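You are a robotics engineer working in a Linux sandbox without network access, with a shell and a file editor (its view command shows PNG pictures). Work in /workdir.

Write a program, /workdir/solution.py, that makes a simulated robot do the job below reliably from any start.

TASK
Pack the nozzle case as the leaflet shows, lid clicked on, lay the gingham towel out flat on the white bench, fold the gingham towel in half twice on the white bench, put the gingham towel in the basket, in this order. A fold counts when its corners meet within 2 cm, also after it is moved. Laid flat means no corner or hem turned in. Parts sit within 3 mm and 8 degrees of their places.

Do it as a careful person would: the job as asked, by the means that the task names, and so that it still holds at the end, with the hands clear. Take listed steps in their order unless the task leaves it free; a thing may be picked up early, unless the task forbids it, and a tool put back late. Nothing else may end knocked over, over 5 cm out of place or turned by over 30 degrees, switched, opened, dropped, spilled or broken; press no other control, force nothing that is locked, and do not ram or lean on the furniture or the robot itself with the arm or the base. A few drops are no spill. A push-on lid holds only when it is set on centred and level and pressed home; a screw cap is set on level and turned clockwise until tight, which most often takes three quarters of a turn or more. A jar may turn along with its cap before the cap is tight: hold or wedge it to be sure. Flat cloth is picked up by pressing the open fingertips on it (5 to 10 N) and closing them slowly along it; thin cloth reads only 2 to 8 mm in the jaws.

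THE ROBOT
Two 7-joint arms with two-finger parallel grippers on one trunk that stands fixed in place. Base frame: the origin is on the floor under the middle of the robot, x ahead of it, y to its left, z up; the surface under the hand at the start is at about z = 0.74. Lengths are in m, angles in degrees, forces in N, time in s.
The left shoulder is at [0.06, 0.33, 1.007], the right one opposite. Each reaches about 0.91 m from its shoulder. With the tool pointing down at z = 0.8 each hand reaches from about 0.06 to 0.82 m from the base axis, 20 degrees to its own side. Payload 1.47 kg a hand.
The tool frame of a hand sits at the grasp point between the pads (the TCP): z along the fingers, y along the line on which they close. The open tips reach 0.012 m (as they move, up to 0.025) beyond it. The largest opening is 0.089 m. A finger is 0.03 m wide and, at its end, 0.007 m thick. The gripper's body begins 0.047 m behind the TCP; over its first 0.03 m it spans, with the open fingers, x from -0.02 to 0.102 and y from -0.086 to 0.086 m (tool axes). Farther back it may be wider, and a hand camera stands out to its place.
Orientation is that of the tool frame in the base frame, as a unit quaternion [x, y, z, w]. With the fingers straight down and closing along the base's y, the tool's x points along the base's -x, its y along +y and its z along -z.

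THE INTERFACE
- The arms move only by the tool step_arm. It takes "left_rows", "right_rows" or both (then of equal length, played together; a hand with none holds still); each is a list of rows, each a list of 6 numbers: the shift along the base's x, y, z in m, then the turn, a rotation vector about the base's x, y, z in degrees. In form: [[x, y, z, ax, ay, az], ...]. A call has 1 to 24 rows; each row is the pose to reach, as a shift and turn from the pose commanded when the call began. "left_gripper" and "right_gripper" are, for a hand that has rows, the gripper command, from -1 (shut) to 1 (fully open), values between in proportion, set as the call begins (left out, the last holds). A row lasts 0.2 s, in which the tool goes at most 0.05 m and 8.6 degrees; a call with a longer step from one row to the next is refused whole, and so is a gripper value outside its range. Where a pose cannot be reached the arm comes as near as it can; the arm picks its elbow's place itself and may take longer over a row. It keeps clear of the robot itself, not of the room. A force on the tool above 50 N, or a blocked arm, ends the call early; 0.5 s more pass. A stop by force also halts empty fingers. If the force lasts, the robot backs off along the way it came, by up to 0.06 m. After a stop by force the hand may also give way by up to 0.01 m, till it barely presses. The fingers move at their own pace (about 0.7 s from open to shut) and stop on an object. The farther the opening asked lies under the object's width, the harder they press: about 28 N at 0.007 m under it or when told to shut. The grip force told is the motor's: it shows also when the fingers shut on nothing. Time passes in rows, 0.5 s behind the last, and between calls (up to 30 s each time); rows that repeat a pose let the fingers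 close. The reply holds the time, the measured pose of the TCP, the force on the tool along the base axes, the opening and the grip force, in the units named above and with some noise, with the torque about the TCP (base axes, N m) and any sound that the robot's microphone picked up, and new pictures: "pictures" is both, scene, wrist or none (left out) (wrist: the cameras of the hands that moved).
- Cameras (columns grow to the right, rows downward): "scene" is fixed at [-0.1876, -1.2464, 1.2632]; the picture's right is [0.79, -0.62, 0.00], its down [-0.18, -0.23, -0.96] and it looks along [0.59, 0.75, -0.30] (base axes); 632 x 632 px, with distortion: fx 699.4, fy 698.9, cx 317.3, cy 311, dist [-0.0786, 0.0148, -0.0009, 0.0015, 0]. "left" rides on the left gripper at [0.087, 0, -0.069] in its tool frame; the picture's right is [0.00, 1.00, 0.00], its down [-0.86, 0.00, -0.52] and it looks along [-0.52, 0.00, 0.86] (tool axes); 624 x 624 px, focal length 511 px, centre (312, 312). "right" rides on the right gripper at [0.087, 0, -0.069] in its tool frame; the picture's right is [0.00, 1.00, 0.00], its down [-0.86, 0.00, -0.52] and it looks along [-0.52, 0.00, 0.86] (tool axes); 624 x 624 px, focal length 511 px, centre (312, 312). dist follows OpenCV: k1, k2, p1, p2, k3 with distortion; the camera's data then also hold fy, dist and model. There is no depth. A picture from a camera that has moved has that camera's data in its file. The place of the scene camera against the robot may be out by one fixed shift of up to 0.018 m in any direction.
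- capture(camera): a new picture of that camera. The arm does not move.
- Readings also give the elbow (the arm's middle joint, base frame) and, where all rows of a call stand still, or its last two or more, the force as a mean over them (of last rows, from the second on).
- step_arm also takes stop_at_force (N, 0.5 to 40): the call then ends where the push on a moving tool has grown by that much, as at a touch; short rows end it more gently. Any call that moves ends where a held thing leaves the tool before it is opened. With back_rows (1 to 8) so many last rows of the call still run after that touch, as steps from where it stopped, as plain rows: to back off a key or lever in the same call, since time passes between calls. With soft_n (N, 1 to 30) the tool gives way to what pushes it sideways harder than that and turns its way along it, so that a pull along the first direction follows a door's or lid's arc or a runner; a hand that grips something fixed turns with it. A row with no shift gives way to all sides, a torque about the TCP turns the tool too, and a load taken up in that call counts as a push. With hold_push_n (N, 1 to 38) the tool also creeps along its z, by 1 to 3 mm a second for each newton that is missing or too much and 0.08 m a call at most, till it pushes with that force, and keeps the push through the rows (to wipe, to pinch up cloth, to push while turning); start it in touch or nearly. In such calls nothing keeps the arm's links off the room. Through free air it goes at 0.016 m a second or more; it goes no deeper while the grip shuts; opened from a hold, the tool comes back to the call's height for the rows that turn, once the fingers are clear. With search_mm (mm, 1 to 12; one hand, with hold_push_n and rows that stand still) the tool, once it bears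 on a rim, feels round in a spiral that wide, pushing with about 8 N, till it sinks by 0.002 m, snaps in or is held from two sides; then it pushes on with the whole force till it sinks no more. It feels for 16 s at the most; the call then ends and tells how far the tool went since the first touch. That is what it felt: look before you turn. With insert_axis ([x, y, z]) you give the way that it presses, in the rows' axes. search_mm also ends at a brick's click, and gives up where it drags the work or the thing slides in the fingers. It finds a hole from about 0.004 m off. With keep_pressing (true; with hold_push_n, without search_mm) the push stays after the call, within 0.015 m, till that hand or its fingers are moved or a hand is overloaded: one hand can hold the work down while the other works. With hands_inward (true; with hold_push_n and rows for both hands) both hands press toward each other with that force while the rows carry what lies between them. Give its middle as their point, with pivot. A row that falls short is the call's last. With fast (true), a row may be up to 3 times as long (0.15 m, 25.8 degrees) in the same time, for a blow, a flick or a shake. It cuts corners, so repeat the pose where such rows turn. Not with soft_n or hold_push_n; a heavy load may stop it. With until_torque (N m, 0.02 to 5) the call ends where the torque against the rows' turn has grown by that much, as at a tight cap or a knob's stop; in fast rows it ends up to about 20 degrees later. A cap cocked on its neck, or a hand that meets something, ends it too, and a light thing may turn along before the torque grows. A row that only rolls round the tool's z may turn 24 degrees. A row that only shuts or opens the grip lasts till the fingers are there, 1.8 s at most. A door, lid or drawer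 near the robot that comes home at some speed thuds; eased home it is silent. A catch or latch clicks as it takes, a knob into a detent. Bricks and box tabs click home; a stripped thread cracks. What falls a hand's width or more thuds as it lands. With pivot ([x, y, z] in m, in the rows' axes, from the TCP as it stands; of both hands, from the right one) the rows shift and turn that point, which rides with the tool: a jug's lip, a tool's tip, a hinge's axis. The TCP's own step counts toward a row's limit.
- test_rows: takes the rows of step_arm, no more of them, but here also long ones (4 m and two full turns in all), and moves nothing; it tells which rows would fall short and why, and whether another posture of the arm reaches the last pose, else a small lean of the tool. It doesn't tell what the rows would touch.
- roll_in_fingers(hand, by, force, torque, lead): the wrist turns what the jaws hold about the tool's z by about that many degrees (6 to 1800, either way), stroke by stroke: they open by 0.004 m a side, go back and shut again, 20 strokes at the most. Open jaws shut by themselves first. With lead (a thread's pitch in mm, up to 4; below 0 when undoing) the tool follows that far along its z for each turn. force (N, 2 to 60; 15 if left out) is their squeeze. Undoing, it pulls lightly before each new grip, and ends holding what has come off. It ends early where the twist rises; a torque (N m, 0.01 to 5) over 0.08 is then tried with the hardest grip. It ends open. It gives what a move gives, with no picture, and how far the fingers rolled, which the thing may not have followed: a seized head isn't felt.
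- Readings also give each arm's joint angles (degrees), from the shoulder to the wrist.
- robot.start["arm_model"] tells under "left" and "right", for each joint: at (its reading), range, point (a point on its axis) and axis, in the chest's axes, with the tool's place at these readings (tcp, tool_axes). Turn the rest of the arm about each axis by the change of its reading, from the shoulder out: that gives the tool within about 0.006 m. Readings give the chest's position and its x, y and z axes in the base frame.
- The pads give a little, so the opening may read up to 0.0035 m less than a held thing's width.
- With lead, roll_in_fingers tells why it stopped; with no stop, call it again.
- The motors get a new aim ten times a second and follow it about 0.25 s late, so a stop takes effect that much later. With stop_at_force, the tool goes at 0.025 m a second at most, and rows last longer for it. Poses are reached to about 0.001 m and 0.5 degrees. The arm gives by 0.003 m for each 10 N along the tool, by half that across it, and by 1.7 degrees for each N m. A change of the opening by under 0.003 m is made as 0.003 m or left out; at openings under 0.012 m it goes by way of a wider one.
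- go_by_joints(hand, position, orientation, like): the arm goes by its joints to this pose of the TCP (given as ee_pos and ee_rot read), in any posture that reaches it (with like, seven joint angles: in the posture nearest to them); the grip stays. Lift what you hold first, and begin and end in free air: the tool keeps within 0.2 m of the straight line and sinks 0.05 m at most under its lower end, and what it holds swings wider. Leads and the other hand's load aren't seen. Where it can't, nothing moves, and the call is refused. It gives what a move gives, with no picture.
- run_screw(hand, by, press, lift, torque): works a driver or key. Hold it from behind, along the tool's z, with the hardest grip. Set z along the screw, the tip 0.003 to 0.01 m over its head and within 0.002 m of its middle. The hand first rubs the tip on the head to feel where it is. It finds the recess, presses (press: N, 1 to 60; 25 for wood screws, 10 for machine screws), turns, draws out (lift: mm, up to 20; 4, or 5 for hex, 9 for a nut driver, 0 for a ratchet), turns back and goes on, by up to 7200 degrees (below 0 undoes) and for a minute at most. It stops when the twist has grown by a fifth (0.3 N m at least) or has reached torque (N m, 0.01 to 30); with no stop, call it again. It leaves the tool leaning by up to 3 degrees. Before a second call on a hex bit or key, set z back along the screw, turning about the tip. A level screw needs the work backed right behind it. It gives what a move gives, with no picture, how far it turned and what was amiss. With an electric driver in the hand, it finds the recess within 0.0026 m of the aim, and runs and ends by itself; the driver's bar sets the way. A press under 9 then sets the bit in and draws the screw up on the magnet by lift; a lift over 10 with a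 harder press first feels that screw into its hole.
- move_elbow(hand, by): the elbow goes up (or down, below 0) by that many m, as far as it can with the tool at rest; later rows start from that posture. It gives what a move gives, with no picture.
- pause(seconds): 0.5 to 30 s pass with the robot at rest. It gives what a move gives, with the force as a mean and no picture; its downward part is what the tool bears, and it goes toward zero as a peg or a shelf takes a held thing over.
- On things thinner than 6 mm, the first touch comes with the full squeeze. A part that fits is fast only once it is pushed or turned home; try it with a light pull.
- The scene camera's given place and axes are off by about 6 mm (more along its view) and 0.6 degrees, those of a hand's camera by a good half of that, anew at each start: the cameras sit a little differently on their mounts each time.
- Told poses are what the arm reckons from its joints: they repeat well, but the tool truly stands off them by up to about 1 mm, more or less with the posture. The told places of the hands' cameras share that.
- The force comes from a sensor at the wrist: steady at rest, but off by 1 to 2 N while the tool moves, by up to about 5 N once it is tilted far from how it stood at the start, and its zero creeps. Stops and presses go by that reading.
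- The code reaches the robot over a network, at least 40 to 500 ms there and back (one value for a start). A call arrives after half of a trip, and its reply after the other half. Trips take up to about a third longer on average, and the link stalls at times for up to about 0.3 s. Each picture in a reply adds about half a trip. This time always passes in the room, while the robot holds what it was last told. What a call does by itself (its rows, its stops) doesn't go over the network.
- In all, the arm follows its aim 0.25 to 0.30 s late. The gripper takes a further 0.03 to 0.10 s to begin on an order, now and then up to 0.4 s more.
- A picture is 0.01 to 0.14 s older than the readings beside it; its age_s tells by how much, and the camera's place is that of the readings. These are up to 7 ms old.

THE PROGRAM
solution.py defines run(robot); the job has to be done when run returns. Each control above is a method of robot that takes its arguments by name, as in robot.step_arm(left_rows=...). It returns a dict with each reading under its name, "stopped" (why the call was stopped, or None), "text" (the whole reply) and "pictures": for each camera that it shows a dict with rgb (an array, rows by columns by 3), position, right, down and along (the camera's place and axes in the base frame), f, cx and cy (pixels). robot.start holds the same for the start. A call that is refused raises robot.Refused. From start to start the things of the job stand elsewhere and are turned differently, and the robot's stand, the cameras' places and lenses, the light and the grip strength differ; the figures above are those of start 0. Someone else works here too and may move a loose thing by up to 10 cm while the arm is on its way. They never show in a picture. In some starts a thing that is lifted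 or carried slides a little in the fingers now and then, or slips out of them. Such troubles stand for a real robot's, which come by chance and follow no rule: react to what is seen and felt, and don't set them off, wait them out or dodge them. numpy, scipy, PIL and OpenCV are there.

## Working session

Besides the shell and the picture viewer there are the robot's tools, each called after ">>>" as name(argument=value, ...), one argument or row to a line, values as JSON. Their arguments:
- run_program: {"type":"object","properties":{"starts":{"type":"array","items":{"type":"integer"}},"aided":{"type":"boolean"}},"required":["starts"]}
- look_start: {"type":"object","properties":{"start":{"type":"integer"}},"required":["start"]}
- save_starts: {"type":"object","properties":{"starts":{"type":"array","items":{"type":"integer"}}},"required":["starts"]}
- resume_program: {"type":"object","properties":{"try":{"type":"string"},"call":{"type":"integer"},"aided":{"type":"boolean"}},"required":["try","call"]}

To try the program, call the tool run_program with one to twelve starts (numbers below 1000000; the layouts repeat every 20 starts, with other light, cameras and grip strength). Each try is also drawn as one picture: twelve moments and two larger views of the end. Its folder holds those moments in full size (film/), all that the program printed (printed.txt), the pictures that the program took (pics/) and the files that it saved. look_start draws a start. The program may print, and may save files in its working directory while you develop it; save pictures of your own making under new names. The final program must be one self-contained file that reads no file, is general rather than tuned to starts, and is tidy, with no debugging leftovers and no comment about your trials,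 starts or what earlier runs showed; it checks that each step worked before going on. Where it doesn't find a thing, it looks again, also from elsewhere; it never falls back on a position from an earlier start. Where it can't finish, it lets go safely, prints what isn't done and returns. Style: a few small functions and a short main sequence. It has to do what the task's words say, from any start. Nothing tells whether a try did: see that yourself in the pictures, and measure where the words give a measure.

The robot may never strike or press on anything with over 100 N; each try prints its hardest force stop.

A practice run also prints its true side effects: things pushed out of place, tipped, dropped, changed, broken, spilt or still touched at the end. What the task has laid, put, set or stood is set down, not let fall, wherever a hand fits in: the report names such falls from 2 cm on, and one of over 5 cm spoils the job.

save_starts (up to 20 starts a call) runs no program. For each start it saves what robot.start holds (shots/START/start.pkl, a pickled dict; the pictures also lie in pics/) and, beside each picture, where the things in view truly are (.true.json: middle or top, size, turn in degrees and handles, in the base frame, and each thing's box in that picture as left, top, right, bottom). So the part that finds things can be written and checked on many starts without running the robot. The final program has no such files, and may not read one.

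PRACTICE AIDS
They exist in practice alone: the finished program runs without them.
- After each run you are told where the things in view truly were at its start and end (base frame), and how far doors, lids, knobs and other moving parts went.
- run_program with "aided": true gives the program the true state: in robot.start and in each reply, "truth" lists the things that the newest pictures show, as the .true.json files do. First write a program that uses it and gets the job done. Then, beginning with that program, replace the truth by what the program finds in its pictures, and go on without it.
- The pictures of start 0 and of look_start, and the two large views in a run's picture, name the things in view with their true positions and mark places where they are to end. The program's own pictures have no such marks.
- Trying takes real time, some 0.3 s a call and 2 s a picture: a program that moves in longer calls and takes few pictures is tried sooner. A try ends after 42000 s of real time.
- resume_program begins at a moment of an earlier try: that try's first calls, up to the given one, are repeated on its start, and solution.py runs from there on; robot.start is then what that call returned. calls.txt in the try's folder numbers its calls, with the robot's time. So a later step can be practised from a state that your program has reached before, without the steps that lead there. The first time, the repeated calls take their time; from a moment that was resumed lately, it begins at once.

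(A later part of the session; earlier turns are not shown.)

```bash
cd /workdir && cat src/e_towel.py
```

```text
# ---------------------------------------------------------------- handling cloth; a grip holds each hand's fingertip pose

FINGER, CLOTH = 0.0245, BENCH + 0.005
HEAP = 0.6  # a towel that covers less than this share of its area counts as a heap
SHY = 0.01  # the flat towel lies this far off the middle, away from the basket
HANDLE = 0.45  # the folded towel is carried by this share of its crease, from the near end
OUTER = {"left": 1, "right": -1}
NEAR, FAR = 1, -1
AHEAD, ASIDE = np.eye(2)
TIP = {"left": (-0.001, -0.013), "right": (0.003, 0.008)}


def by_tips(hand, p, lift=0.0):
    """The pose of the TCP that puts the fingertips at a pose, or that much short of it."""
    tips = p[:3] - rotation(p).apply([0, 0, lift])
    q = leaned(hand, np.r_[tips - rotation(p).apply([0, 0, FINGER]), p[3:]])
    return np.r_[tips - rotation(q).apply([0, 0, FINGER]), q[3:]]


def leaning(grip, lean, way):
    """The grip with the wrists leaned ahead of the fingertips along a way."""
    return {hand: np.r_[p[:4], lean * unit(heading(-way) - p[3])] for hand, p in grip.items()}


def reach(arms, grip, lifts, **options):
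    return arms.move({hand: [by_tips(hand, p, lift) for lift in lifts] for hand, p in grip.items()}, **options)


def middle_of(grip):
    return np.mean(list(grip.values()), 0)[:2]


def carry(arms, grip, stops, **options):
    """Moves the hands as one through stops: x, y and z of their middle, and its turn. Returns the new grip."""
    middle = np.mean(list(grip.values()), 0)[:3]
    way = np.array([np.r_[middle, 0], *stops])
    way = np.vstack([np.linspace(a, b, int(abs(b[3] - a[3]) / 14) + 2)[1:] for a, b in zip(way, way[1:])])
    turns = Rotation.from_euler("z", way[:, 3:], degrees=True)
    paths = {hand: np.c_[way[:, :3] + turns.apply(p[:3] - middle), way[:, 3] + p[3], np.tile(p[4:], (len(way), 1))]
             for hand, p in grip.items()}
    arms.move({hand: [by_tips(hand, p) for p in path] for hand, path in paths.items()}, **options)
    return {hand: path[-1] for hand, path in paths.items()}


def overview(arms, bench):
    """The left hand's view of the whole free space, with the right hand out of its way."""
    arms.move({"left": overhead("left", (bench.front + 0.11, bench.middle), 1.3),
               "right": pose((max(bench.front + 0.12, 0.4), bench.middle - 0.46), 0.92)}, width=WIDE)
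    arms.raise_elbow()
    return arms.look("left")


def survey(arms, bench):
    """A view of the towel and its shape; the left hand then comes down well ahead of its shoulder."""
    view = overview(arms, bench)
    shape = towel_shape(view)
    if shape is None:
        shape, view = look_around(arms, (bench.front + 0.2, bench.middle), 0.5, towel_shape, "towel", "left")
    arms.move({"left": pose((max(bench.front + 0.2, 0.44), bench.middle + 0.15), 0.95)})
    return view, shape


def find_bench(arms):
    """Measures the free space; from then on the left elbow stays this side of the basket's far rim."""
    bench = Bench(0.3, 0.05, 0.25)
    for _ in range(4):
        guess, bench = bench, free_bench(overview(arms, bench))
        if bench is None:
            bench = look_around(arms, np.add(guess[:2], [0.2, 0]), 0.5, free_bench, "towel", "left")[0]
        if np.abs(np.subtract(guess, bench)[:2]).max() < 0.03:
            break
    arms.elbow_limit = bench.middle + bench.half + BASKET[0] - 0.06
    return bench


def hover(arms, grip, width, shift_of):
    """Brings the open hands over their spots and corrects these by a close look."""
    reach(arms, grip, [0.08], width=width)
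    arms.hold(grip, pictures="wrist")
    for hand, p in grip.items():
        shift = shift_of(hand, arms.view(hand))
        if shift is None:
            raise Setback("the towel is not where it was seen")
        p[:2] += shift


def touch_down(arms, grip, **options):
    """Lowers the fingertips gently; tells whether they got down without meeting anything."""
    reach(arms, grip, [0.047], **options)
    reach(arms, grip, [0], step=0.005, stop_at_force=4)
    return max(arms.at(hand)[2] - p[2] for hand, p in grip.items()) < FINGER + 0.012


def knead(arms, grip, widths, push=6, rows=1):
    """Keeps the fingertips pressed on the cloth while they go slowly through a series of openings."""
    arms.hold(grip, rows=3, hold_push_n=push)
    for width in widths:
        arms.hold(grip, rows=rows + (width == 0), hold_push_n=push, width=width)


def pinch(arms, grip, width, push=6):
    """Draws the cloth up between the open fingertips; tells whether all hands hold it."""
    if not touch_down(arms, grip):
        raise Setback("something is in the way")
    knead(arms, grip, [*np.arange(width - 0.012, 0.0115, -0.012), 0], push)
    return min(map(arms.opening, grip)) > 0.001


def release(arms, grip, width=0.028):
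    """Opens the fingers, draws them back off the cloth and raises the hands upright."""
    arms.hold(grip, width=width)
    back = {hand: by_tips(hand, p, 0.025) for hand, p in grip.items()}
    arms.move({hand: [p, pose(p, p[2] + 0.06, p[3])] for hand, p in back.items()})


def lift_clear(arms):
    arms.hold(BOTH, width=0.04)
    arms.move({hand: pose(p, max(p[2], 0.87), p[3]) for hand, p in zip(BOTH, map(arms.at, BOTH))})


def put_down(arms, bench):
    """Draws whatever cloth still hangs from the hands down onto the bench and lets go of it."""
    grip = {hand: pose(p, p[2], p[3]) for hand, p in zip(BOTH, map(arms.at, BOTH))
            if 0.0005 < arms.opening(hand) < 0.015 and p[2] > BENCH + 0.06}
    if len(grip) == 1:
        (hand,), (other,) = grip, set(BOTH) - set(grip)
        arms.move({other: pose((max(bench.front + 0.12, 0.4), bench.middle + 0.42 * OUTER[other]), 1.0)}, width=0.04)
        way = [(0.24, 0.0, 1.3), (0.24, -0.17, 1.26), (0.12, 0.16, 0.85), (0.1, 0.19, 0.78)]
        arms.move({hand: [pose((bench.front + x, bench.middle + y * OUTER[hand]), z) for x, y, z in way]}, step=0.04)
    elif grip:
        apart = np.abs(grip["left"] - grip["right"])
        way, length = (-AHEAD, 0.285) if apart[1] > apart[0] else (ASIDE, 0.2)
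        lay(arms, grip, length, [bench.front + 0.18, bench.middle] + 0.42 * length * way, way)
    lift_clear(arms)


def stretch(arms, grip):
    """Moves the hands apart till the edge between them is just taut."""
    def pull():
        arms.hold(BOTH, rows=3)
        return (arms.last["right_contact_force"][1] - arms.last["left_contact_force"][1]) / 2

    def spaced(gap):
        return {hand: np.r_[p[0], middle_of(grip)[1] + OUTER[hand] * gap / 2, p[2:]] for hand, p in grip.items()}
    slack = pull()
    reach(arms, spaced(0.48), [0], step=0.01, stop_at_force=3)
    gap = arms.at("left")[1] - arms.at("right")[1]
    while pull() - slack > 1.2 and gap > 0.2:
        gap -= 0.008
        reach(arms, spaced(gap), [0])
    return spaced(gap)


def lay(arms, grip, length, end, way, drag=0.02, height=0.007, run_up=0.05):
    """Lands the foot of the hanging cloth and draws it out flat along a way, the hands ending at end."""
    grip = carry(arms, grip, [(*end - (length + drag + run_up) * way, BENCH + length + 0.03, 0)], step=0.04, rest=2)
    stops = [(length + drag - 0.02, length - 0.015), (0.04, height + 0.018), (0, height)]
    return carry(arms, grip, [(*end - back * way, BENCH + up, 0) for back, up in stops], step=0.04)


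# ---------------------------------------------------------------- spreading and folding the towel

def hem(shape, side):
    """The near or far hem: its corner for each hand, and its turn."""
    left, right = shape.corners[[0, 1] if side == NEAR else [3, 2]]
    return {"left": left, "right": right}, heading(left - right) - 90


def inside(bench, shape, side, across, along):
    """A grip that closes across the hem, inside both of its corners and clear of what stands beside them."""
    corners, turn = hem(shape, side)
    grip = {}
    for hand, corner in corners.items():
        inset = max(along, OUTER[hand] * (corner[1] - bench.middle) - bench.half + 0.018)
        spot = corner + side * across * unit(turn) - OUTER[hand] * inset * unit(turn + 90)
        grip[hand] = pose(spot, CLOTH, 180 - 90 * OUTER[hand] + turn)
    if grip["left"][1] - grip["right"][1] < 0.23:
        raise Setback("the towel leaves no room for both hands")
    return grip


def flaw(shape, side):
    """How much is turned in along the near or far hem."""
    first = 0 if side == NEAR else 2
    return max(shape.blunt[first:first + 2].max(), (TOWEL[0] - shape.sides[first]) / 3)


def is_flat(shape, tolerance):
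    full_size = shape.sides[[1, 3]].min() > TOWEL[1] - tolerance and shape.area > 0.97
    return full_size and max(flaw(shape, NEAR), flaw(shape, FAR)) < tolerance


def spread(arms, bench, shape, side, flip):
    """Hangs the towel from the corners of a hem and lays it down, turned over or not; returns where that hem ends."""
    corners, turn = hem(shape, side)
    heaped = shape.area < HEAP
    if heaped:
        grip, turn = {hand: pose(corner + TIP[hand], CLOTH) for hand, corner in corners.items()}, 0
        if grip["left"][1] - grip["right"][1] < 0.19:
            raise Setback("the towel leaves no room for both hands")
    else:
        grip = inside(bench, shape, side, 0.01, 0.01)
    hover(arms, grip, 0.04, lambda hand, view: corner_shift(view, corners[hand], turn + OUTER[hand] * (90 + 45 * side)))
    if not pinch(arms, grip, 0.04):
        raise Setback("missed a corner")
    gap = np.linalg.norm(grip["left"][:2] - grip["right"][:2]) - 0.02
    high = {hand: pose((bench.front + 0.22, bench.middle + OUTER[hand] * gap / 2), 1.075, p[3] - turn, -15 * heaped)
            for hand, p in grip.items()}
    arms.move({hand: [by_tips(hand, grip[hand], 0.05), by_tips(hand, high[hand])] for hand in BOTH})
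    grip = stretch(arms, high)
    bunched = (grip["left"][1] - grip["right"][1] < 0.41) * np.sign(arms.opening("right") - arms.opening("left"))
    way = side if flip else -side
    end = (bench.front + (0.325 if way > 0 else 0.055), bench.middle - SHY + 0.033 * bunched)
    release(arms, lay(arms, grip, 0.285, np.array(end), way * AHEAD))
    return -way


def centre(arms, bench, shape):
    """Slides the towel back if it is too close to the basket or to what stands behind it; returns its shape."""
    far, left = shape.corners.max(0)
    off = np.array([bench.front + 0.345 - far, bench.middle - SHY - shape.corners[:, 1].mean()])
    if off[0] > -0.012 and left < bench.middle + bench.half - 0.006:
        return shape
    if not touch_down(arms, inside(bench, shape, NEAR, 0.05, shape.sides[0] / 2 - 0.14), width=0):
        raise Setback("something is in the way")
    arms.hold(BOTH, rows=3, hold_push_n=5)
    arms.move({hand: arms.at(hand) + np.r_[off, 0, 0, 0, 0] for hand in BOTH}, step=0.012, hold_push_n=5)
    arms.rise(BOTH, 0.08)
    return survey(arms, bench)[1]


def iron(arms, bench, shape, side):
    """Strokes the corners of a hem outwards, just over the cloth, and presses them flat."""
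    ends = inside(bench, shape, side, 0.0, 0.009 - np.clip(TOWEL[0] - 0.01 - shape.sides[1 - side], 0, 0.03))
    if touch_down(arms, inside(bench, shape, side, 0.06, 0.05), width=0):
        reach(arms, ends, [-0.001], step=0.015)
        arms.hold(BOTH, rows=4, hold_push_n=8)
    arms.rise(BOTH, 0.075)


def knead_corner(arms, shape, index, inset, widths, z=BENCH + 0.002):
    """Works a corner between two fingertips on its diagonal, the outer one on its very tip."""
    hand, side = ("left", "right", "right", "left")[index], NEAR if index < 2 else FAR
    corner, outward = shape.corners[index], hem(shape, side)[1] + OUTER[hand] * (90 + 45 * side)
    inward = -OUTER[hand] * side * unit(outward + 90)
    grip = {hand: pose(corner - inset * unit(outward) - 0.004 * inward, CLOTH, wrap(outward + 90, 180, 180))}
    hover(arms, grip, widths[0], lambda _, view: corner_shift(view, corner, outward, z))
    if touch_down(arms, grip):
        knead(arms, grip, widths[1:], rows=3)
    reach(arms, grip, [0.08])


def smooth(arms, bench, sides):
    """Pulls pleats out of the corners of these hems and irons them; returns the towel's shape."""
    shape = survey(arms, bench)[1]
    if shape.area < 0.75:
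        return shape
    pleated = [index for side in sides for index in (1 - side, 2 - side) if shape.blunt[index] > 0.012]
    for index in pleated:
        knead_corner(arms, shape, index, 0.034, (0.044, 0.059, 0.074, WIDE))
        shape = survey(arms, bench)[1]
    for side in sides:
        iron(arms, bench, shape, side)
    return survey(arms, bench)[1]


def flatten(arms, bench):
    """Spreads and smooths the towel till it lies flat; a hem that stays tucked under is turned to the top."""
    shape, held, flip = survey(arms, bench)[1], FAR, True
    for tolerance in np.linspace(0.013, 0.023, 7):
        try:
            heaped, tucked = shape.area < HEAP, flaw(shape, -held) > max(0.02, flaw(shape, held))
            flip = heaped or not flip and (tucked or tolerance > 0.019)
            side = NEAR if heaped else held if flip else -held
            held = spread(arms, bench, centre(arms, bench, shape) if side == FAR else shape, side, flip)
            shape = smooth(arms, bench, [-held] if flip else [held, -held])
            if not flip and shape.blunt.max() > 0.012:
                shape = smooth(arms, bench, [NEAR if shape.blunt.argmax() < 2 else FAR])
            if not flip and is_flat(shape, tolerance):
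                # Spreading leaves the far left corner curled up; arching it the other way takes that out.
                return knead_corner(arms, centre(arms, bench, shape), 3, 0.024, (0.044, 0.034, 0.024, 0.044), BENCH + 0.012)
        except Setback:
            put_down(arms, bench)
            shape = survey(arms, bench)[1]
    raise Setback("the towel does not lie flat")


def lift_middle(arms, view, shape, layers, yaws):
    """Lifts the towel along its middle with a far and a near hand (yaws, in this order), so that it hangs double."""
    near, far = middle_line(shape)
    turn, length, width = heading(far - near), TOWEL[layers - 1] / 2 - 0.02, 0.038 + 0.002 * layers
    spots = far - (0.024, 0.03)[layers - 1] * unit(turn), near + (0.024, 0.018)[layers - 1] * unit(turn)
    grip = {hand: pose(spot, CLOTH, yaw + turn) for (hand, yaw), spot in zip(yaws.items(), spots)}
    reach(arms, beside(grip), [0.13], width=width)
    hover(arms, grip, width, lambda hand, close: weave_shift(close, view, grip[hand][:2]))
    pinch(arms, grip, width, 8)
    reach(arms, grip, [0.02], step=0.02)
    if min(map(arms.opening, BOTH)) < (0.001, 0.003)[layers - 1]:
        reach(arms, grip, [0], step=0.01)
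        knead(arms, grip, np.arange(0.014, 0.07, 0.012), 8)
        reach(arms, grip, [0.07])
        reach(arms, beside(grip), [0.12])
        raise Setback("missed a layer of the towel")
    return carry(arms, grip, [(*middle_of(grip), BENCH + length + 0.035, -turn)], step=0.035), length


def beside(grip):
    """The grip with each hand upright and well out to its own side."""
    return {hand: pose(p[:2] + 0.11 * OUTER[hand] * ASIDE, p[2], p[3]) for hand, p in grip.items()}


def fold_once(arms, bench, view, shape):
    """Folds the towel across its length, turns it a quarter and lays it down with the crease near."""
    side = -1 if np.linalg.norm(shape.corners[2:].mean(0) - SHOULDER["right"][:2]) < 0.745 else 1
    grip, length = lift_middle(arms, view, shape, 1, {hand: 180 - 90 * (OUTER[hand] + side) for hand in BOTH[::side]})
    room = bench.half - TOWEL[1] / 2 - 0.02
    end = np.clip([0.36, 0], [bench.front + 0.06, bench.middle - room], [bench.front + 0.1, bench.middle + room])
    grip = carry(arms, grip, [(bench.front + 0.22, end[1], BENCH + length + 0.035, 90 * side)], step=0.035)
    release(arms, lay(arms, leaning(grip, 55, -end), length, end, -AHEAD, height=0.015, run_up=0.03), 0.02)


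def fold_again(arms, bench, view, shape):
    """Folds the towel again and lays it down with the new crease to the left, flat at its open end only."""
    grip, length = lift_middle(arms, view, shape, 2, {"left": 180, "right": 180})
    for hand, lean, rise in (("left", 60, 0.005), ("right", 15, -0.005)):
        grip.update(leaning({hand: grip[hand] + [0, 0, rise, 0, 0, 0]}, lean, ASIDE))
    grip = lay(arms, grip, length, np.array([bench.front + 0.19, bench.middle + 0.02]), ASIDE, drag=0.05, height=0.013)
    release(arms, grip, 0.02)
    reach(arms, beside(grip), [0.12])


def folds_in(shape):
    """How often the towel is folded, going by its sides; None if it is neither flat nor neatly folded."""
    for folds, size in enumerate([TOWEL, TOWEL[::-1] / [1, 2], TOWEL[::-1] / 2]):
        if np.abs(shape.sides - np.tile(size, 2)).max() < 0.03:
            return folds


def fold_twice(arms, bench):
    for _ in range(7):
        view, shape = survey(arms, bench)
        folds = folds_in(shape)
        if folds == 2:
            return
        if folds is None:
            flatten(arms, bench)
            continue
        try:
            (fold_once, fold_again)[folds](arms, bench, view, shape)
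        except Setback:
            put_down(arms, bench)
    raise Setback("the folds do not come out right")


def take_crease(arms, shape, lean):
    """Takes the raised crease of the folded towel without pressing on the layers; with less lean it digs deeper."""
    near, far = shape.corners[[0, 3]]
    spot, outward = near + HANDLE * (far - near), heading(far - near) + 90
    grip = leaning({"left": pose(spot - 0.011 * unit(outward), BENCH, outward + 90)}, lean, unit(outward))
    hover(arms, grip, 0.046, lambda hand, view: edge_shift(view, spot, outward))
    for width in (0.046, 0.03, 0.015, 0):
        grip["left"][2] = BENCH + max(width / 2 + 0.007, 0.0115) * np.sin(np.radians(lean)) + 0.002
        if width > 0.04:
            touch_down(arms, grip)
        else:
            reach(arms, grip, [0], width=width, rest=1)
    if arms.opening("left") < 0.003:
        release(arms, grip, 0.046)
        raise Setback("missed the crease")
    return grip


def to_basket(arms, grip, basket):
    """Draws the folded towel by its crease low over the basket's rim and lays it on the bottom."""
    way, turn = unit(basket[2] + 90), basket[2] + 180 - grip["left"][3]
    middle = basket[:2] + (HANDLE - 0.5) * TOWEL[0] / 2 * unit(basket[2])
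    stops = [(*middle_of(grip), BENCH + 0.02, 0), (*middle - 0.23 * way, BENCH + 0.03, turn)]
    grip = carry(arms, leaning(grip, 0, way), stops, step=0.025)
    stops = [(-0.15, 0.1), (-0.04, 0.1), (0.045, 0.035), (0.055, 0.015)]
    release(arms, carry(arms, grip, [(*middle + along * way, BENCH + up, 0) for along, up in stops], step=0.02))


def stow(arms, bench):
    """Brings the folded towel into the basket and looks whether it lies within the rim."""
    for lean in (20, 13, 7, 7):
        arms.hold(LEFT, width=WIDE)
        basket, view = look_around(arms, (bench.front + 0.17, bench.middle + 0.39), 0.52, find_basket, "basket", "left")
        if lies_in(towel_shape(view, BENCH + 0.012), basket):
            return
        shape = survey(arms, bench)[1]
        if folds_in(shape) != 2:
            raise Setback("the towel does not lie folded on the bench or in the basket")
        try:
            to_basket(arms, take_crease(arms, shape, lean), basket)
        except Setback:
            lift_clear(arms)
    raise Setback("the towel does not come along")
```

```bash
cd /workdir && cat src/a_head.py src/b_arms.py src/z_main.py
```

```text
"""Packs the nozzle case, then spreads the gingham towel, folds it twice and lays it in the basket."""
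from collections import namedtuple
from itertools import product

import cv2
import numpy as np
from scipy.ndimage import map_coordinates
from scipy.spatial.transform import Rotation

BENCH = 0.74
WIDE = 0.089
BOTH, LEFT, RIGHT = ("left", "right"), ("left",), ("right",)
SHOULDER = {"left": np.array([0.06, 0.33, 1.007]), "right": np.array([0.06, -0.33, 1.007])}
MOUNT = np.array([0.0, -0.0388, -0.104])


class Setback(Exception):
    """A step did not go as planned; the caller looks again and tries anew."""


# ---------------------------------------------------------------- geometry

def unit(angle):
    return np.stack([np.cos(np.radians(angle)), np.sin(np.radians(angle))], -1)


def heading(v):
    return np.degrees(np.arctan2(v[1], v[0]))


def wrap(angle, about=0.0, period=360.0):
    return about + (angle - about + period / 2) % period - period / 2


def at_height(xy, z):
    return np.concatenate([xy, np.broadcast_to(z, np.shape(xy)[:-1])[..., None]], -1)


def pose(xy, z, yaw=180.0, pitch=0.0):
    """Tool pose; the camera faces towards yaw, and a pitch of -31 makes it look straight down."""
    return np.array([xy[0], xy[1], z, yaw, pitch, 0.0])


def rotation(p):
    return Rotation.from_euler("ZYX", [p[3], -p[4], p[5]], degrees=True) * Rotation.from_quat([0, 1, 0, 0])


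def strain(hand, p, elbow_limit=1.0):
    """1 where a pose is too far out for the arm, -1 where it folds the arm up or puts its elbow too far left, else 0."""
    along = rotation(p).apply([0, 0, 1])
    wrist = p[:3] - 0.247 * along - SHOULDER[hand]
    if np.hypot(wrist @ along, np.linalg.norm(np.cross(wrist, along)) - 0.076) > 0.63:
        return 1
    out = np.linalg.norm(wrist[:2])
    span = np.hypot(out - 0.076, wrist[2])
    upper_arm = np.arctan2(wrist[2], out - 0.076) + np.arccos(np.clip((span - 0.035 / span) / 0.594, -1, 1))
    elbow = SHOULDER[hand][1] + 0.297 * np.cos(upper_arm) * wrist[1] / out
    return -int(p[2] > 0.9 and out < 0.26 or 0.82 < p[2] < 1.15 and elbow > elbow_limit)


def leaned(hand, p, elbow_limit=1.0):
    """The pose with the tool leaned as far as the arm needs to reach it."""
    way, out = strain(hand, p, elbow_limit), heading(p[:2] - SHOULDER[hand][:2])
    for lean in range(0, 50, 2):
        q = p + np.r_[0, 0, 0, 0, way * lean * unit(out - p[3])]
        if strain(hand, q, elbow_limit) * way <= 0:
            break
    return q


def overhead(hand, xy, z):
    """The pose in which the hand's camera looks at a point of the bench from this height, straight down if it can."""
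    for slant in range(0, 32, 3):
        p = pose(np.add(xy, [(z - BENCH) * np.tan(np.radians(slant)), 0]), z, 180, slant - 31)
        p[:3] -= rotation(p).apply([0.087, 0, -0.069])
        if strain(hand, p) >= 0:
            break
    return p


def search(score, guess, span, steps=7, rounds=5):
    """Coarse-to-fine grid search; returns the best parameters and their score."""
    grid = np.array(list(product(np.linspace(-1, 1, steps), repeat=len(guess))))
    for level in range(rounds):
        tries = guess + grid * span * (2.5 / steps) ** level
        scores = score(tries)
        guess = tries[np.argmax(scores)]
    return guess, scores.max()


# ---------------------------------------------------------------- cameras and arms

class View:
    """One picture of a hand camera, which stands off the TCP by mount (in the camera's axes)."""

    def __init__(self, picture, tcp, mount):
        self.rgb = picture["rgb"].astype(np.float32)
        self.grey = self.rgb.mean(2)
        self.axes = np.array([picture["right"], picture["down"], picture["along"]])
        self.position = tcp + mount @ self.axes
        self.f, self.centre = picture["f"], np.array([picture["cx"], picture["cy"]]) - 0.5

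    def project(self, points):
        local = (points - self.position) @ self.axes.T
        return self.f * local[..., :2] / np.maximum(local[..., 2:], 1e-3) + self.centre

    def sees(self, points, margin=0):
        return np.all(np.abs(self.project(points) - self.centre) < self.centre - margin, -1)

    def sample(self, image, points):
        pixels = self.project(points)
        return map_coordinates(image, [pixels[..., 1], pixels[..., 0]], order=1, mode="nearest")

    def on_plane(self, pixels, z):
        rays = at_height((pixels - self.centre) / self.f, 1.0) @ self.axes
        return self.position[:2] + rays[..., :2] * (z - self.position[2]) / np.minimum(rays[..., 2:], -1e-3)


def fit_mount(picture, tcp, turn):
    """Where the hand's camera really sits, from the outline of the wide open fingers."""
    view, along = View(picture, tcp, MOUNT), np.linspace(0.15, 0.9, 12)[:, None]
    edge = np.array([-0.015, 0.045, 0.012]) + np.vstack([along * [0.03, 0, 0], along * [0, 0, -0.012]])
    edge = np.vstack([edge, edge * [1, -1, 1]])
    outward = np.tile(np.repeat([[0, 0, 1.0], [-1, 0, 0]], 12, 0), (2, 1))
    points = np.array([tcp + turn.apply(edge + outward * d / 1000) for d in (0.4, 1.2, 4, -0.4, -1.2, -4)])
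    dark = np.median(view.sample(view.grey, tcp + turn.apply(edge * [0.3, 1, 0])))
    light = np.clip((view.grey - dark) / (dark + 30), 0.2, 1.2)

    def score(mounts):
        values = view.sample(light, points - ((mounts - MOUNT) @ view.axes)[:, None, None])
        return (values[:, :3] - values[:, 3:]).mean((1, 2))
    return search(score, MOUNT, np.array([0.008, 0.008, 0.014]), steps=9)


class Arms:
    """Absolute poses and calibrated pictures on top of the robot's relative rows."""

    def __init__(self, robot):
        self.robot, self.last = robot, robot.start
        self.yaw = {"left": 180 + self.last["left_joint angles"][6], "right": 180 - self.last["right_joint angles"][6]}
        self.mount = {hand: (MOUNT, 0.0) for hand in BOTH}
        self.elbow_limit = 0.385
        for hand in BOTH:
            if hand in self.last["pictures"]:
                self.view(hand)

    def at(self, hand):
        turn = Rotation.from_quat(self.last[hand + "_ee_rot"]) * Rotation.from_quat([0, 1, 0, 0]).inv()
        yaw, pitch, roll = turn.as_euler("ZYX", degrees=True)
        return np.r_[self.last[hand + "_ee_pos"], wrap(yaw, self.yaw[hand]), -pitch, roll]

    def opening(self, hand):
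        return self.last[hand + "_opening"]

    def view(self, hand):
        picture, here = self.last["pictures"][hand], self.at(hand)
        if self.opening(hand) > WIDE - 0.001 and self.mount[hand][1] < 0.9:
            self.mount[hand] = max(self.mount[hand], fit_mount(picture, here[:3], rotation(here)), key=lambda m: m[1])
        return View(picture, here[:3], self.mount[hand][0])

    def look(self, hand):
        self.hold([hand], pictures="wrist")
        return self.view(hand)

    def play(self, rows, width=None, **options):
        """Plays equally long lists of poses; tells whether a touch that was asked for ended them."""
        for first in range(0, len(next(iter(rows.values()))), 24):
            call = dict(options)
            for hand, poses in rows.items():
                here, part = self.at(hand), poses[first:first + 24]
                call[hand + "_rows"] = [
                    np.r_[p[:3] - here[:3], (rotation(p) * rotation(here).inv()).as_rotvec(degrees=True)].tolist()
                    for p in part]
                if width is not None:
                    call[hand + "_gripper"] = float(np.clip(2 * width / WIDE - 1, -1, 1))
            self.last = self.robot.step_arm(**call)
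            self.yaw.update({hand: self.at(hand)[3] for hand in rows})
            stop = self.last["stopped"]
            if stop and "stop_at_force" in options and "changed by" in stop:
                return True
            if stop and not ("hold_push_n" in options and "held thing" in stop):
                raise Setback(stop)
            off = max(np.linalg.norm(self.at(h)[:3] - poses[first:first + 24][-1][:3]) for h, poses in rows.items())
            if off > 0.015 and "hold_push_n" not in options:
                raise Setback("a pose was out of reach")
        return False

    def raise_elbow(self):
        """Brings the left elbow back over its arm, where it is clear of the wall."""
        if abs(self.last["left_joint angles"][2]) > 20:
            self.last = self.robot.move_elbow(hand="left", by=0.2)

    def move(self, paths, step=0.048, rest=0, **options):
        """Moves one or both hands in straight lines through a pose or a list of poses."""
        if "left" in paths and self.last["left_elbow"][1] > 0.385:
            self.raise_elbow()
        ways = {hand: [self.at(hand)] + [leaned(hand, p, self.elbow_limit) for p in np.atleast_2d(path)]
                for hand, path in paths.items()}
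        rows = {hand: [] for hand in ways}
        for leg in range(1, len(next(iter(ways.values())))):
            spans = [way[leg] - way[leg - 1] for way in ways.values()]
            count = max(max(np.linalg.norm(s[:3]) / step, np.linalg.norm(s[3:]) / 7.0) for s in spans)
            for hand, way in ways.items():
                rows[hand] += list(np.linspace(way[leg - 1], way[leg], max(int(np.ceil(count)), 1) + 1)[1:])
        return self.play({hand: r + r[-1:] * rest for hand, r in rows.items()}, **options)

    def rise(self, hands, by, **options):
        return self.move({hand: self.at(hand) + [0, 0, by, 0, 0, 0] for hand in hands}, **options)

    def hold(self, hands, rows=1, **options):
        return self.play({hand: [self.at(hand)] * rows for hand in hands}, **options)


# ---------------------------------------------------------------- the job

def attempt(step, recover, arms, *args, tries=3):
    """Runs a step; after a setback the hands let go safely and the step begins anew with a look."""
    for left in reversed(range(tries)):
        try:
            return step(arms, *args)
        except (Setback, arms.robot.Refused):
            recover(arms)
            if not left:
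                raise


def run(robot):
    arms = Arms(robot)
    to_do = ["pack the nozzles", "click the lid on", "lay the towel flat", "fold it twice", "put it in the basket"]
    try:
        case = attempt(pack_nozzles, stand_down, arms)
        to_do.pop(0)
        attempt(close_lid, stand_down, arms, case)
        to_do.pop(0)
        bench = attempt(find_bench, lift_clear, arms)
        for step in (flatten, fold_twice, stow):
            attempt(step, lift_clear, arms, bench, tries=2)
            to_do.pop(0)
        print("The case is packed and shut, and the towel lies folded in the basket.")
    except (Setback, robot.Refused) as trouble:
        print(f"Stopped: {trouble}. Not done: {', '.join(to_do)}.")
```

```bash
cd /workdir && cat src/d_see.py; cat m_log.py m_cl.py devhook.py build.py t_fake.py
```

```text
# ---------------------------------------------------------------- seeing the bench, the towel and the basket

TOWEL = np.array([0.473, 0.312])
BASKET, RIM = np.array([0.231, 0.306]), 0.785
Bench = namedtuple("Bench", "front middle half")


def disc(mm):
    return cv2.getStructuringElement(cv2.MORPH_ELLIPSE, (2 * mm + 1, 2 * mm + 1))


class Plan:
    """A view redrawn from straight above, one pixel a millimetre, with x down the rows."""

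    def __init__(self, view, centre=None, half=(300, 330), z=BENCH + 0.002):
        self.origin = (view.position[:2] + [0.04, 0] if centre is None else centre) - np.array(half) / 1000
        points = at_height(self.origin + np.mgrid[:2 * half[0] + 1, :2 * half[1] + 1].transpose(1, 2, 0) / 1000, z)
        white = np.median(view.rgb[view.grey > np.percentile(view.grey, 85)], 0)
        rgb = cv2.remap(view.rgb / white, np.float32(view.project(points)), None, cv2.INTER_LINEAR, borderValue=(0.7,) * 3)
        red, green, blue = np.log(cv2.GaussianBlur(rgb, (0, 0), 1) + 0.06).transpose(2, 0, 1)
        self.grey, self.brown = (red + green + blue) / 3, green - blue
        self.pink = np.minimum(red - green, (red + 2 * blue) / 3 - green + 0.03)

    def towel(self):
        red = cv2.dilate(cv2.erode(np.uint8(self.pink > 0.26), disc(1)), disc(22))
        return cv2.morphologyEx(red * (self.pink > 0.075), cv2.MORPH_CLOSE, disc(14))

    def outline(self, mask):
        """The outline of the largest patch of a mask, in the base frame; None if there is none to speak of."""
        outlines = cv2.findContours(np.uint8(mask), cv2.RETR_EXTERNAL, cv2.CHAIN_APPROX_NONE)[0]
        outlines = [outline for outline in outlines if cv2.contourArea(outline) > 0.01 * mask.size]
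        return self.origin + max(outlines, key=cv2.contourArea)[:, 0, ::-1] / 1000 if outlines else None


def free_bench(view):
    """The bench's front edge, and the middle and half the width of the free space around the towel, or None."""
    plan = Plan(view)
    towel = plan.towel()
    if plan.outline(towel) is None:
        return None
    middle = int(np.nonzero(towel)[1].mean())
    profile = np.median(np.exp(plan.grey[:, max(middle - 120, 0):middle + 120]), 1)
    front = np.argmax(profile[6:350] - profile[:344]) + 3
    grey = cv2.GaussianBlur(plan.grey, (0, 0), 1)
    edges = (np.abs(2 * grey - np.roll(grey, 4, 1) - np.roll(grey, -4, 1)) > 0.12) > cv2.dilate(towel, disc(25))
    taken = np.r_[0, np.flatnonzero(edges[front + 40:front + 340].sum(0) > 8), len(grey.T)]
    right, left = plan.origin[1] + np.array([taken[taken <= middle].max(), taken[taken > middle].min()]) / 1000
    return Bench(plan.origin[0] + front / 1000, (left + right) / 2, (left - right) / 2)


def find_basket(view):
    """The middle of the basket and the heading of its length; None unless all of it is seen."""
    plan = Plan(view, z=RIM)
    outline = plan.outline(cv2.morphologyEx(np.uint8(plan.brown > 0.2), cv2.MORPH_OPEN, disc(2)))
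    if outline is not None:
        centre, size, angle = cv2.minAreaRect(np.float32(outline))
        if np.all(np.abs(np.sort(size) - BASKET) < 0.015):
            return np.r_[centre, wrap(angle + 90 * (size[0] < size[1]), period=180)]


Shape = namedtuple("Shape", "outline corners sides blunt area")


def towel_shape(view, z=BENCH + 0.002):
    """The towel's corners (near left, near right, far right, far left), the sides after them and how blunt they are."""
    plan = Plan(view, z=z)
    outline = plan.outline(plan.towel())
    if outline is None:
        return None
    outwards = wrap(cv2.minAreaRect(np.float32(outline))[2], period=90) + np.array([135, 225, 315, 45])
    corners = outline[np.argmax(outline @ unit(outwards).T, 0)]
    blunt = []
    for corner, outward in zip(corners, outwards):
        around = outline[np.linalg.norm(outline - corner, axis=1) < 0.06] - corner
        blunt.append((around @ unit(outward + np.array([-45, 45])).T).max(0).sum() / np.sqrt(2))
    sides = np.linalg.norm(np.roll(corners, -1, 0) - corners, axis=1)
    return Shape(outline, corners, sides, np.array(blunt), cv2.contourArea(np.float32(outline)) / TOWEL.prod())


def lies_in(shape, basket):
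    if shape is None or shape.area < 0.2:
        return False
    return np.all(np.abs((shape.outline - basket[:2]) @ unit(basket[2] + np.array([90, 0])).T) < BASKET / 2)


def middle_line(shape):
    """The near and far ends of the line half way between the towel's left and right sides."""
    near, far = shape.corners[:2].mean(0), shape.corners[2:].mean(0)
    axes, length = unit(heading(far - near) + np.array([0, 90])), np.linalg.norm(far - near)
    local = (shape.outline - near) @ axes.T
    local = local[np.abs(local[:, 0] / length - 0.5) < 0.4]
    line = np.mean([np.polyfit(*local[local[:, 1] * side > 0].T, 1) for side in (-1, 1)], 0)
    return [near + np.array([along, np.polyval(line, along)]) @ axes for along in (0, length)]


def corner_shift(close, corner, outward, z=BENCH + 0.002):
    """How far a corner of the towel lies off its expected place in a close view; None if it is not there."""
    plan = Plan(close, corner, (60, 60), z)
    outline = plan.outline(plan.towel())
    if outline is not None:
        out = (outline - corner) @ unit(outward) - np.maximum(np.linalg.norm(outline - corner, axis=1) - 0.03, 0) / 2
        shift = outline[out > out.max() - 0.0015].mean(0) - corner
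        return shift if np.linalg.norm(shift) < 0.025 else None


def edge_shift(close, spot, outward):
    """How far the edge of the folded towel lies beyond a spot in a close view; None if it is not there."""
    plan = Plan(close, spot, (40, 60), BENCH + 0.012)
    outline = plan.outline(plan.towel())
    if outline is not None:
        out, along = ((outline - spot) @ unit(outward + np.array([0, 90])).T).T
        shift = out[np.abs(along) < 0.015].max(initial=-1)
        return shift * unit(outward) if abs(shift) < 0.025 else None


def weave_shift(close, far, spot):
    """How far the checks at a spot of a far view lie off it in a close view; None unless the two agree."""
    fit = cv2.matchTemplate(Plan(close, spot, (41, 41)).pink, Plan(far, spot, (30, 30)).pink, cv2.TM_CCOEFF_NORMED)
    return (np.array(np.unravel_index(fit.argmax(), fit.shape)) - 11) / 1000 if fit.max() > 0.55 else None


trace('free_bench','find_basket','weave_shift','corner_shift','edge_shift','touch_down')
TAG=['start']; STAGE=['']
_survey=survey
def survey(arms,bench):
    view,s=_survey(arms,bench)
    log('STATE',TAG[0],np.round(s.sides*1000).astype(int).tolist(),np.round(s.blunt*1000).astype(int).tolist(),'%.3f'%s.area); return view,s
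def after(name,tag=None,state=None):
    f=globals()[name]
    def g(arms,*a,**k):
        if state: TAG[0]=state(*a)
        try: r=f(arms,*a,**k)
        except Setback as e: log('MISS',name,e); TAG[0]+='miss'; raise
        if name=='stretch': log('GAP %.0f'%((r['left'][1]-r['right'][1])*1000))
        if tag and STAGE[0]: scene(arms,tag+STAGE[0])
        return r
    globals()[name]=g
after('pinch','pinched'); after('lay','laid'); after('stretch'); after('take_crease','pinched')
after('spread',state=lambda b,s,side,flip:f'spread{"nf"[int(flip)]}{side}'); after('iron',state=lambda *a:'wiped'); after('uncurl',state=lambda *a:'flat')
after('fold_once',state=lambda *a:'fold1'); after('fold_again',state=lambda *a:'fold2'); after('centre')
_carry=carry
def carry(arms,grip,stops,**o):
    r=_carry(arms,grip,stops,**o)
    if STAGE[0] and (o.get('rest') or STAGE[0]=='3'): scene(arms,'hang'+STAGE[0])
    return r

def stage(name,tag):
    f=globals()[name]
    def g(arms,*a,**k):
        STAGE[0]=tag; log('STEP',name,arms.last['time_s'])
        try: return f(arms,*a,**k)
        except Exception as e: log('SETBACK',name,repr(e)[:150]); raise
    globals()[name]=g
for n,t in (('pack_nozzles',''),('close_lid',''),('flatten',''),('fold_once','1'),('fold_again','2'),('stow','3'),('stand_down',''),('put_down','')): stage(n,t)
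trace('find_box','pick_nozzle','held_foot','set_nozzle','empty_pegs','pick_lid','press_lid','align_lid')
_to_basket=to_basket
def to_basket(arms,*a):
    log('   w0.000 hold_push  o%.1f'%(arms.opening('left')*1000)); log('SCENE x_pinched3'); _to_basket(arms,*a)
_lies_in=lies_in
def lies_in(s,b):
    r=_lies_in(s,b)
    if r: log('STATE basket',np.round(s.sides*1000).astype(int).tolist())
    return r
exec(open('/workdir/m_log.py').read())
V={}
class Timeout(BaseException): pass
_play2=Arms.play
def play2(self,*a,**k):
    if self.last['time_s']>LIMIT: raise Timeout()
    return _play2(self,*a,**k)
Arms.play=play2
_run=run
LIMIT=560
def pack_nozzles(arms): return None
def close_lid(arms,case): arms.move({'right':pose((0.45,-0.33),0.9,150)})
def run(robot):
    try: _run(robot)
    except Timeout: log('TIMEOUT'); print('timeout')
import pickle, os, time, builtins
np.set_printoptions(precision=4, suppress=True, linewidth=200)
START=int(os.getcwd().split('start')[-1].split('_')[0]) if 'start' in os.getcwd() else -1
T0=time.time(); _log=open('log.txt','a'); _n=[0]; TRUTH={}
def log(*a):
    _log.write(' '.join(str(x) for x in a)+'\n'); _log.flush()
def short(x):
    if isinstance(x,(Arms,View)): return ''
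    if hasattr(x,'_fields') and hasattr(x,'name'): return x.name
    if isinstance(x,(tuple,list)): return '('+' '.join(short(y) for y in x)+')'
    if isinstance(x,dict): return '{'+' '.join(k[0]+':'+short(y) for k,y in x.items())+'}'
    if isinstance(x,np.ndarray) and x.size>16: return 'arr'
    if isinstance(x,float): return '%.4f'%x
    if callable(x): return ''
    return str(x).replace('\n','')
def trace(*names):
    for name in names:
        def wrapf(f,name=name):
            def g(*a,**k):
                try: r=f(*a,**k)
                except Exception as e: log('  !',name,short(a),'RAISED',repr(e)[:200]); raise
                log('  >',name,short(a)[:150],'=',short(r)[:300]); return r
            return g
        globals()[name]=wrapf(globals()[name])
_look=Arms.look
def save(self,cam,p,tag):
    _n[0]+=1; name=f'{_n[0]:03d}_{cam}_{tag}'; q=dict(p); rgb=q.pop('rgb'); cv2.imwrite(name+'.png',rgb[...,::-1])
    q['last']={k:x for k,x in self.last.items() if k not in('pictures','truth','text','arm_model')}; q['mount']=self.mount.get(cam); return name,q
def look(self,hand):
    import sys
    v=_look(self,hand); fr=sys._getframe(1)
    name,q=save(self,hand,self.last['pictures'][hand],fr.f_code.co_name.replace('<','').replace('>','')); q['truth']=self.last.get('truth'); pickle.dump(q,open(name+'.pkl','wb'))
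    log('LOOK',name,'t=',self.last['time_s'],'real=%.0f'%(time.time()-T0),'mountq %.2f'%self.mount[hand][1]); logtruth(q['truth'])
    return v
Arms.look=look
def scene(self,tag):
    r=self.robot.capture(camera='scene'); name,q=save(self,'scene',r['pictures']['scene'],tag); q['truth']=r.get('truth'); pickle.dump(q,open(name+'.pkl','wb')); log('SCENE',name); logtruth(q['truth'])
def logtruth(T):
    for t in T or []:
        if t['name']=='gingham towel':
            s=str(t['own_corners'])+' top %s open %s'%(t['top_z'],t['lies_open'])
            if TRUTH.get('towel')!=s: TRUTH['towel']=s; log('     TRUE towel',s)
        elif 'nozzle' in t['name'] and 'leaflet' not in t['name']:
            key=(t['name'],)+tuple(np.round(np.array(t['centre'])/0.004).astype(int))
            if key not in TRUTH: TRUTH[key]=1; log('     TRUE',t['name'],t['centre'],t['yaw'],'tilt',t['tilt'],t['foot_top_z'])
_play=Arms.play
def play(self,rows,width=None,**o):
    try: return _play(self,rows,width,**o)
    finally:
        l=self.last
        if 'pictures' not in o: log('   ',l['time_s'],*[f"{h[0]}{np.round(self.at(h),4).tolist()[:3]}y{self.at(h)[3]:.0f} F{l[h+'_contact_force']} o{l[h+'_opening']*1000:.1f} e{np.round(l[h+'_elbow'],2).tolist()}" for h in rows],'' if width is None else 'w%.3f'%width,o or '',('STOP '+l['stopped'][:110]) if l['stopped'] else '',*[x for x in l['text'].split('\n') if x.startswith('heard') or 'leant' in x])
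Arms.play=play
import sys,glob
# usage: build.py [dev_main.py]  -> solution.py
src=''.join(open(f).read() for f in sorted(glob.glob('/workdir/src/[a-y]_*.py')))
if len(sys.argv)>1:
    src+=(open('/workdir/src/z_main.py').read() if glob.glob('/workdir/src/z_main.py') else '')+'\n'+open('/workdir/devhook.py').read()+'\n'+open(sys.argv[1]).read()
else: src+=open('/workdir/src/z_main.py').read()
open('/workdir/solution.py','w').write(src); compile(src,'solution.py','exec'); print(len(src.split('\n')),'lines')
# offline: kinematic stand-in for the robot, to catch plain errors and refused rows
import sys,os,pickle,numpy as np
os.makedirs('/tmp/fk_start0',exist_ok=True); os.chdir('/tmp/fk_start0')
exec(open('/workdir/solution.py').read())
LAY=pickle.load(open('/workdir/layouts.pkl','rb'))
class Fake:
    def __init__(s):
        s.start=dict(pickle.load(open('/workdir/shots/0/start.pkl','rb'))); s.start['pictures']={}; s.last=dict(s.start); s.notes=[]
    def step_arm(s,**k):
        l=dict(s.last); l['stopped']=None; l['text']=''
        for h in BOTH:
            if h+'_rows' in k:
                R=np.array(k[h+'_rows']); d=np.diff(np.vstack([np.zeros(6),R]),axis=0)
                assert np.linalg.norm(d[:,:3],axis=1).max()<=0.05 and np.linalg.norm(d[:,3:],axis=1).max()<=8.6,(h,np.abs(d).max(0))
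                l[h+'_ee_pos']=(np.array(l[h+'_ee_pos'])+R[-1,:3]).tolist(); r=Rotation.from_rotvec(R[-1,3:],degrees=True)*Rotation.from_quat(l[h+'_ee_rot']); l[h+'_ee_rot']=r.as_quat().tolist()
                if h+'_gripper' in k: l[h+'_opening']=max((k[h+'_gripper']+1)*WIDE/2,0.005)
                if k.get('hold_push_n') in (6,8,10) and k.get(h+'_gripper')==-1: s.notes.append(h[0]+'%.0f/%.0f/%.0f'%tuple(A.at(h)[3:]))
        l['time_s']+=0.2*len(R)+0.7; s.last=l; return l
    def move_elbow(s,**k): return s.last
    def capture(s,**k): return None
scene=lambda *a:None; corner_shift=weave_shift=edge_shift=lambda *a:np.zeros(2); Arms.view=lambda s,h:None; Arms.look=lambda s,h:None
def rect(x,y,dx,dy):
    c=np.array([[x,y+dy/2],[x,y-dy/2],[x+dx,y-dy/2],[x+dx,y+dy/2]])
    return Shape(np.vstack([np.linspace(c[k-1],c[k],50) for k in range(4)]),c,np.array([dy,dx,dy,dx]),np.zeros(4),dx*dy/TOWEL.prod())
for n in range(20):
    r=Fake(); A=Arms(r); l=LAY[n]; b=Bench(l['front']-0.005,(l['tray']+l['basket'])/2,abs(l['tray']-l['basket'])/2); f,m,h=b; A.elbow_limit=m+h+.171
    s=rect(f+.03,m-.01,.312,.473); towel_shape=lambda v:s
    survey(A,b); spread(A,b,rect(f+.15,m,.1,.28),NEAR,True); survey(A,b); centre(A,b,rect(f+.08,m,.3,.47)); spread(A,b,rect(f+.04,m,.3,.47),NEAR,False); survey(A,b)
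    iron(A,b,s,NEAR); survey(A,b); uncurl(A,s); survey(A,b); k=1 if m>0.04 else -1; fold_once(A,b,None,s); y=np.clip(.03+.04*k,m-.06,m+.06); survey(A,b)
    _rel=release
    def release(a,g,w=0.028): r.notes.append('|'+' '.join('%.0f/%.0f'%tuple(A.at(h)[4:]) for h in g)); _rel(a,g,w)
    fold_again(A,b,None,rect(np.clip(.36,f+.06,f+.075)-.025,y,.237,.312)); survey(A,b)
    to_basket(A,take_crease(A,rect(f+.07,m-.05,.237,.156),20),np.r_[f+.18,m+.39,5]); put_down(A,b); release=_rel
    print(n,'%.2f %.2f %.3f'%b,k,*r.notes[4:],round(A.last['time_s']))
```

```bash
cd /workdir && cat t_p2.py && python3 t_p2.py 019 021 023 024 025 2>&1 | cut -c1-190
```

```text
import sys,re,ast,glob,numpy as np
# fold-2 pinch: how far each corner was drawn in, openings, and the result
for run in sys.argv[1:]:
  for d in sorted(glob.glob(f'runs/{run}_*')):
    L=open(d+'/log.txt').read().split('\n'); C=None
    for i,l in enumerate(L):
        m=re.search(r'TRUE towel (\[\[.*\]\])',l)
        if m: C=np.array(ast.literal_eval(m[1]))*1000
        if l.startswith('SCENE') and l.endswith('pinched2'):
            m=re.search(r'TRUE towel (\[\[.*\]\])',L[i+1])
            if not m: continue
            P=np.array(ast.literal_eval(m[1]))*1000; pos=re.findall(r' [lr](\[.*?\])y',L[i-1]); pos=np.array([ast.literal_eval(x) for x in pos])*1000
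            if len(pos)<2: continue
            far=pos[np.argmax(pos[:,0])]; s=np.sign(C[:,1]-far[1]); drawn=-(P-C)[:,1]*s
            top=np.argmax([C[[0,3],2].sum(),C[[1,2],2].sum()]); o=[(0,3),(1,2)][top]; n=[(1,2),(0,3)][top]
            ops=[re.findall(r' o(\d\S+)',x) for x in [L[i-1]]+L[i+2:i+8] if ' F[' in x][:3]
            res=''
            for k in range(i,len(L)):
                if L[k].startswith('MISS'): res='MISS'; break
                if L[k].startswith('STATE'):
                    Q=[x for x in L[i:k] if 'TRUE towel' in x][-1]; Q=np.array(ast.literal_eval(re.search(r'(\[\[.*\]\])',Q)[1]))*1000
                    res='%.0f'%max(np.linalg.norm((a-b)[:2]) for a in Q for b in Q); break
            print(run,d[-4:],'outer',drawn[list(o)].round().astype(int),'inner',drawn[list(n)].round().astype(int),'inset o/i %.0f %.0f'%(C[list(o),0].mean()-far[0],C[list(n),0].mean()-far[0]),'off o/i %.0f %.0f'%(far[1]-C[list(o),1].mean(),far[1]-C[list(n),1].mean()),' '.join('/'.join(x) for x in ops),'->',res)
            break
019 t800 outer [20 21] inner [20 21] inset o/i 32 20 off o/i -7 8 6.8/5.3 4.4/5.3 4.0/4.8 -> 25
019 t802 outer [23 25] inner [23 20] inset o/i 26 20 off o/i -6 1 5.5/5.5 5.3/5.5 5.3/5.5 -> 22
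019 t804 outer [22 18] inner [20 17] inset o/i 25 17 off o/i -4 -0 3.1/4.7 3.1/4.3 2.8/4.3 -> 30
019 t805 outer [21 18] inner [20 18] inset o/i 26 18 off o/i -3 -1 3.1/4.7 3.1/4.7 3.1/4.7 -> 33
019 t806 outer [21 23] inner [19 21] inset o/i 32 18 off o/i -7 5 7.9/5.2 4.3/2.0 4.3/2.0 -> 29
019 t807 outer [21 18] inner [24 13] inset o/i 15 27 off o/i -16 12 5.5/4.1 3.2/2.0 3.2/2.0 -> 41
019 t810 outer [18 15] inner [19 14] inset o/i 24 21 off o/i -0 -1 7.2/6.8 7.2/6.8 5.2/6.4 -> 18
019 t812 outer [19 17] inner [19 16] inset o/i 25 23 off o/i 3 -1 7.1/7.5 4.4/4.1 4.1/4.1 -> 23
019 t814 outer [21 21] inner [27 25] inset o/i 15 36 off o/i 8 -10 4.0/4.3 4.0/3.6 4.0/3.6 -> 48
019 t816 outer [24 15] inner [23 14] inset o/i 24 22 off o/i 2 -1 7.7/5.1 4.8/5.1 4.8/5.1 -> 23
021 t805 outer [20 23] inner [17 20] inset o/i 29 14 off o/i -7 0 8.1/4.4 4.4/2.3 4.4/2.3 -> 29
023 t805 outer [17 16] inner [17 16] inset o/i 27 27 off o/i -2 -0 4.7/4.7 4.7/4.7 4.4/4.4 -> 17
024 t901 outer [23 24] inner [21 20] inset o/i 28 19 off o/i -7 10 5.2/4.4 4.8/4.4 4.8/4.0 -> 28
024 t902 outer [24 17] inner [22 18] inset o/i 25 24 off o/i -5 -0 4.0/5.6 4.0/5.6 4.0/5.6 -> MISS
024 t904 outer [23 18] inner [21 18] inset o/i 26 30 off o/i -2 0 5.6/4.8 4.8/4.4 4.4/4.4 -> 17
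024 t906 outer [24 20] inner [19 17] inset o/i 29 20 off o/i -7 1 5.6/4.4 5.2/2.3 5.2/2.3 -> MISS
024 t911 outer [24 24] inner [21 20] inset o/i 28 24 off o/i -6 10 5.0/4.7 5.0/4.0 4.7/3.6 -> MISS
024 t912 outer [18 15] inner [17 14] inset o/i 27 27 off o/i -3 -0 6.0/4.0 4.8/4.0 4.4/4.0 -> 13
024 t914 outer [16 19] inner [15 19] inset o/i 27 26 off o/i -3 1 4.8/4.8 4.8/4.8 4.5/4.8 -> 18
024 t916 outer [20 17] inner [10  8] inset o/i 26 29 off o/i -1 1 4.4/4.4 2.3/4.4 2.3/4.0 -> 132
025 1001 outer [20 13] inner [19 13] inset o/i 25 21 off o/i -5 -5 5.0/4.3 4.7/4.0 4.7/4.3 -> 13
025 1004 outer [16 15] inner [16 13] inset o/i 25 25 off o/i -1 -1 6.4/4.4 6.4/4.4 6.4/4.4 -> 10
025 1006 outer [18 14] inner [18 13] inset o/i 26 20 off o/i -4 -2 6.3/5.6 6.3/5.6 6.3/5.6 -> 15
025 1008 outer [19 15] inner [18 14] inset o/i 24 19 off o/i -3 -1 6.1/4.4 4.8/4.4 4.8/4.4 -> 13
025 1010 outer [19 21] inner [16 21] inset o/i 30 26 off o/i 1 -5 5.1/4.0 3.2/2.4 3.2/2.4 -> MISS
025 1011 outer [21 17] inner [19 15] inset o/i 24 24 off o/i -1 -6 2.7/6.5 2.7/5.9 2.7/5.9 -> MISS
025 1013 outer [21 16] inner [20 14] inset o/i 26 24 off o/i -4 2 5.6/4.4 5.3/4.4 5.3/4.4 -> 13
025 1014 outer [24 24] inner [19 22] inset o/i 30 28 off o/i -6 1 4.4/4.8 4.0/2.3 4.0/2.3 -> MISS
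025 1016 outer [21 16] inner [20 15] inset o/i 24 20 off o/i -4 8 3.5/5.5 3.2/5.5 3.2/5.5 -> 
025 1017 outer [19 16] inner [18 15] inset o/i 27 25 off o/i -1 -0 4.8/3.9 4.8/3.9 4.8/3.9 -> 14
025 1018 outer [27 20] inner [23 24] inset o/i 26 20 off o/i -0 -3 4.8/5.3 4.4/5.3 4.4/5.3 -> 33
```

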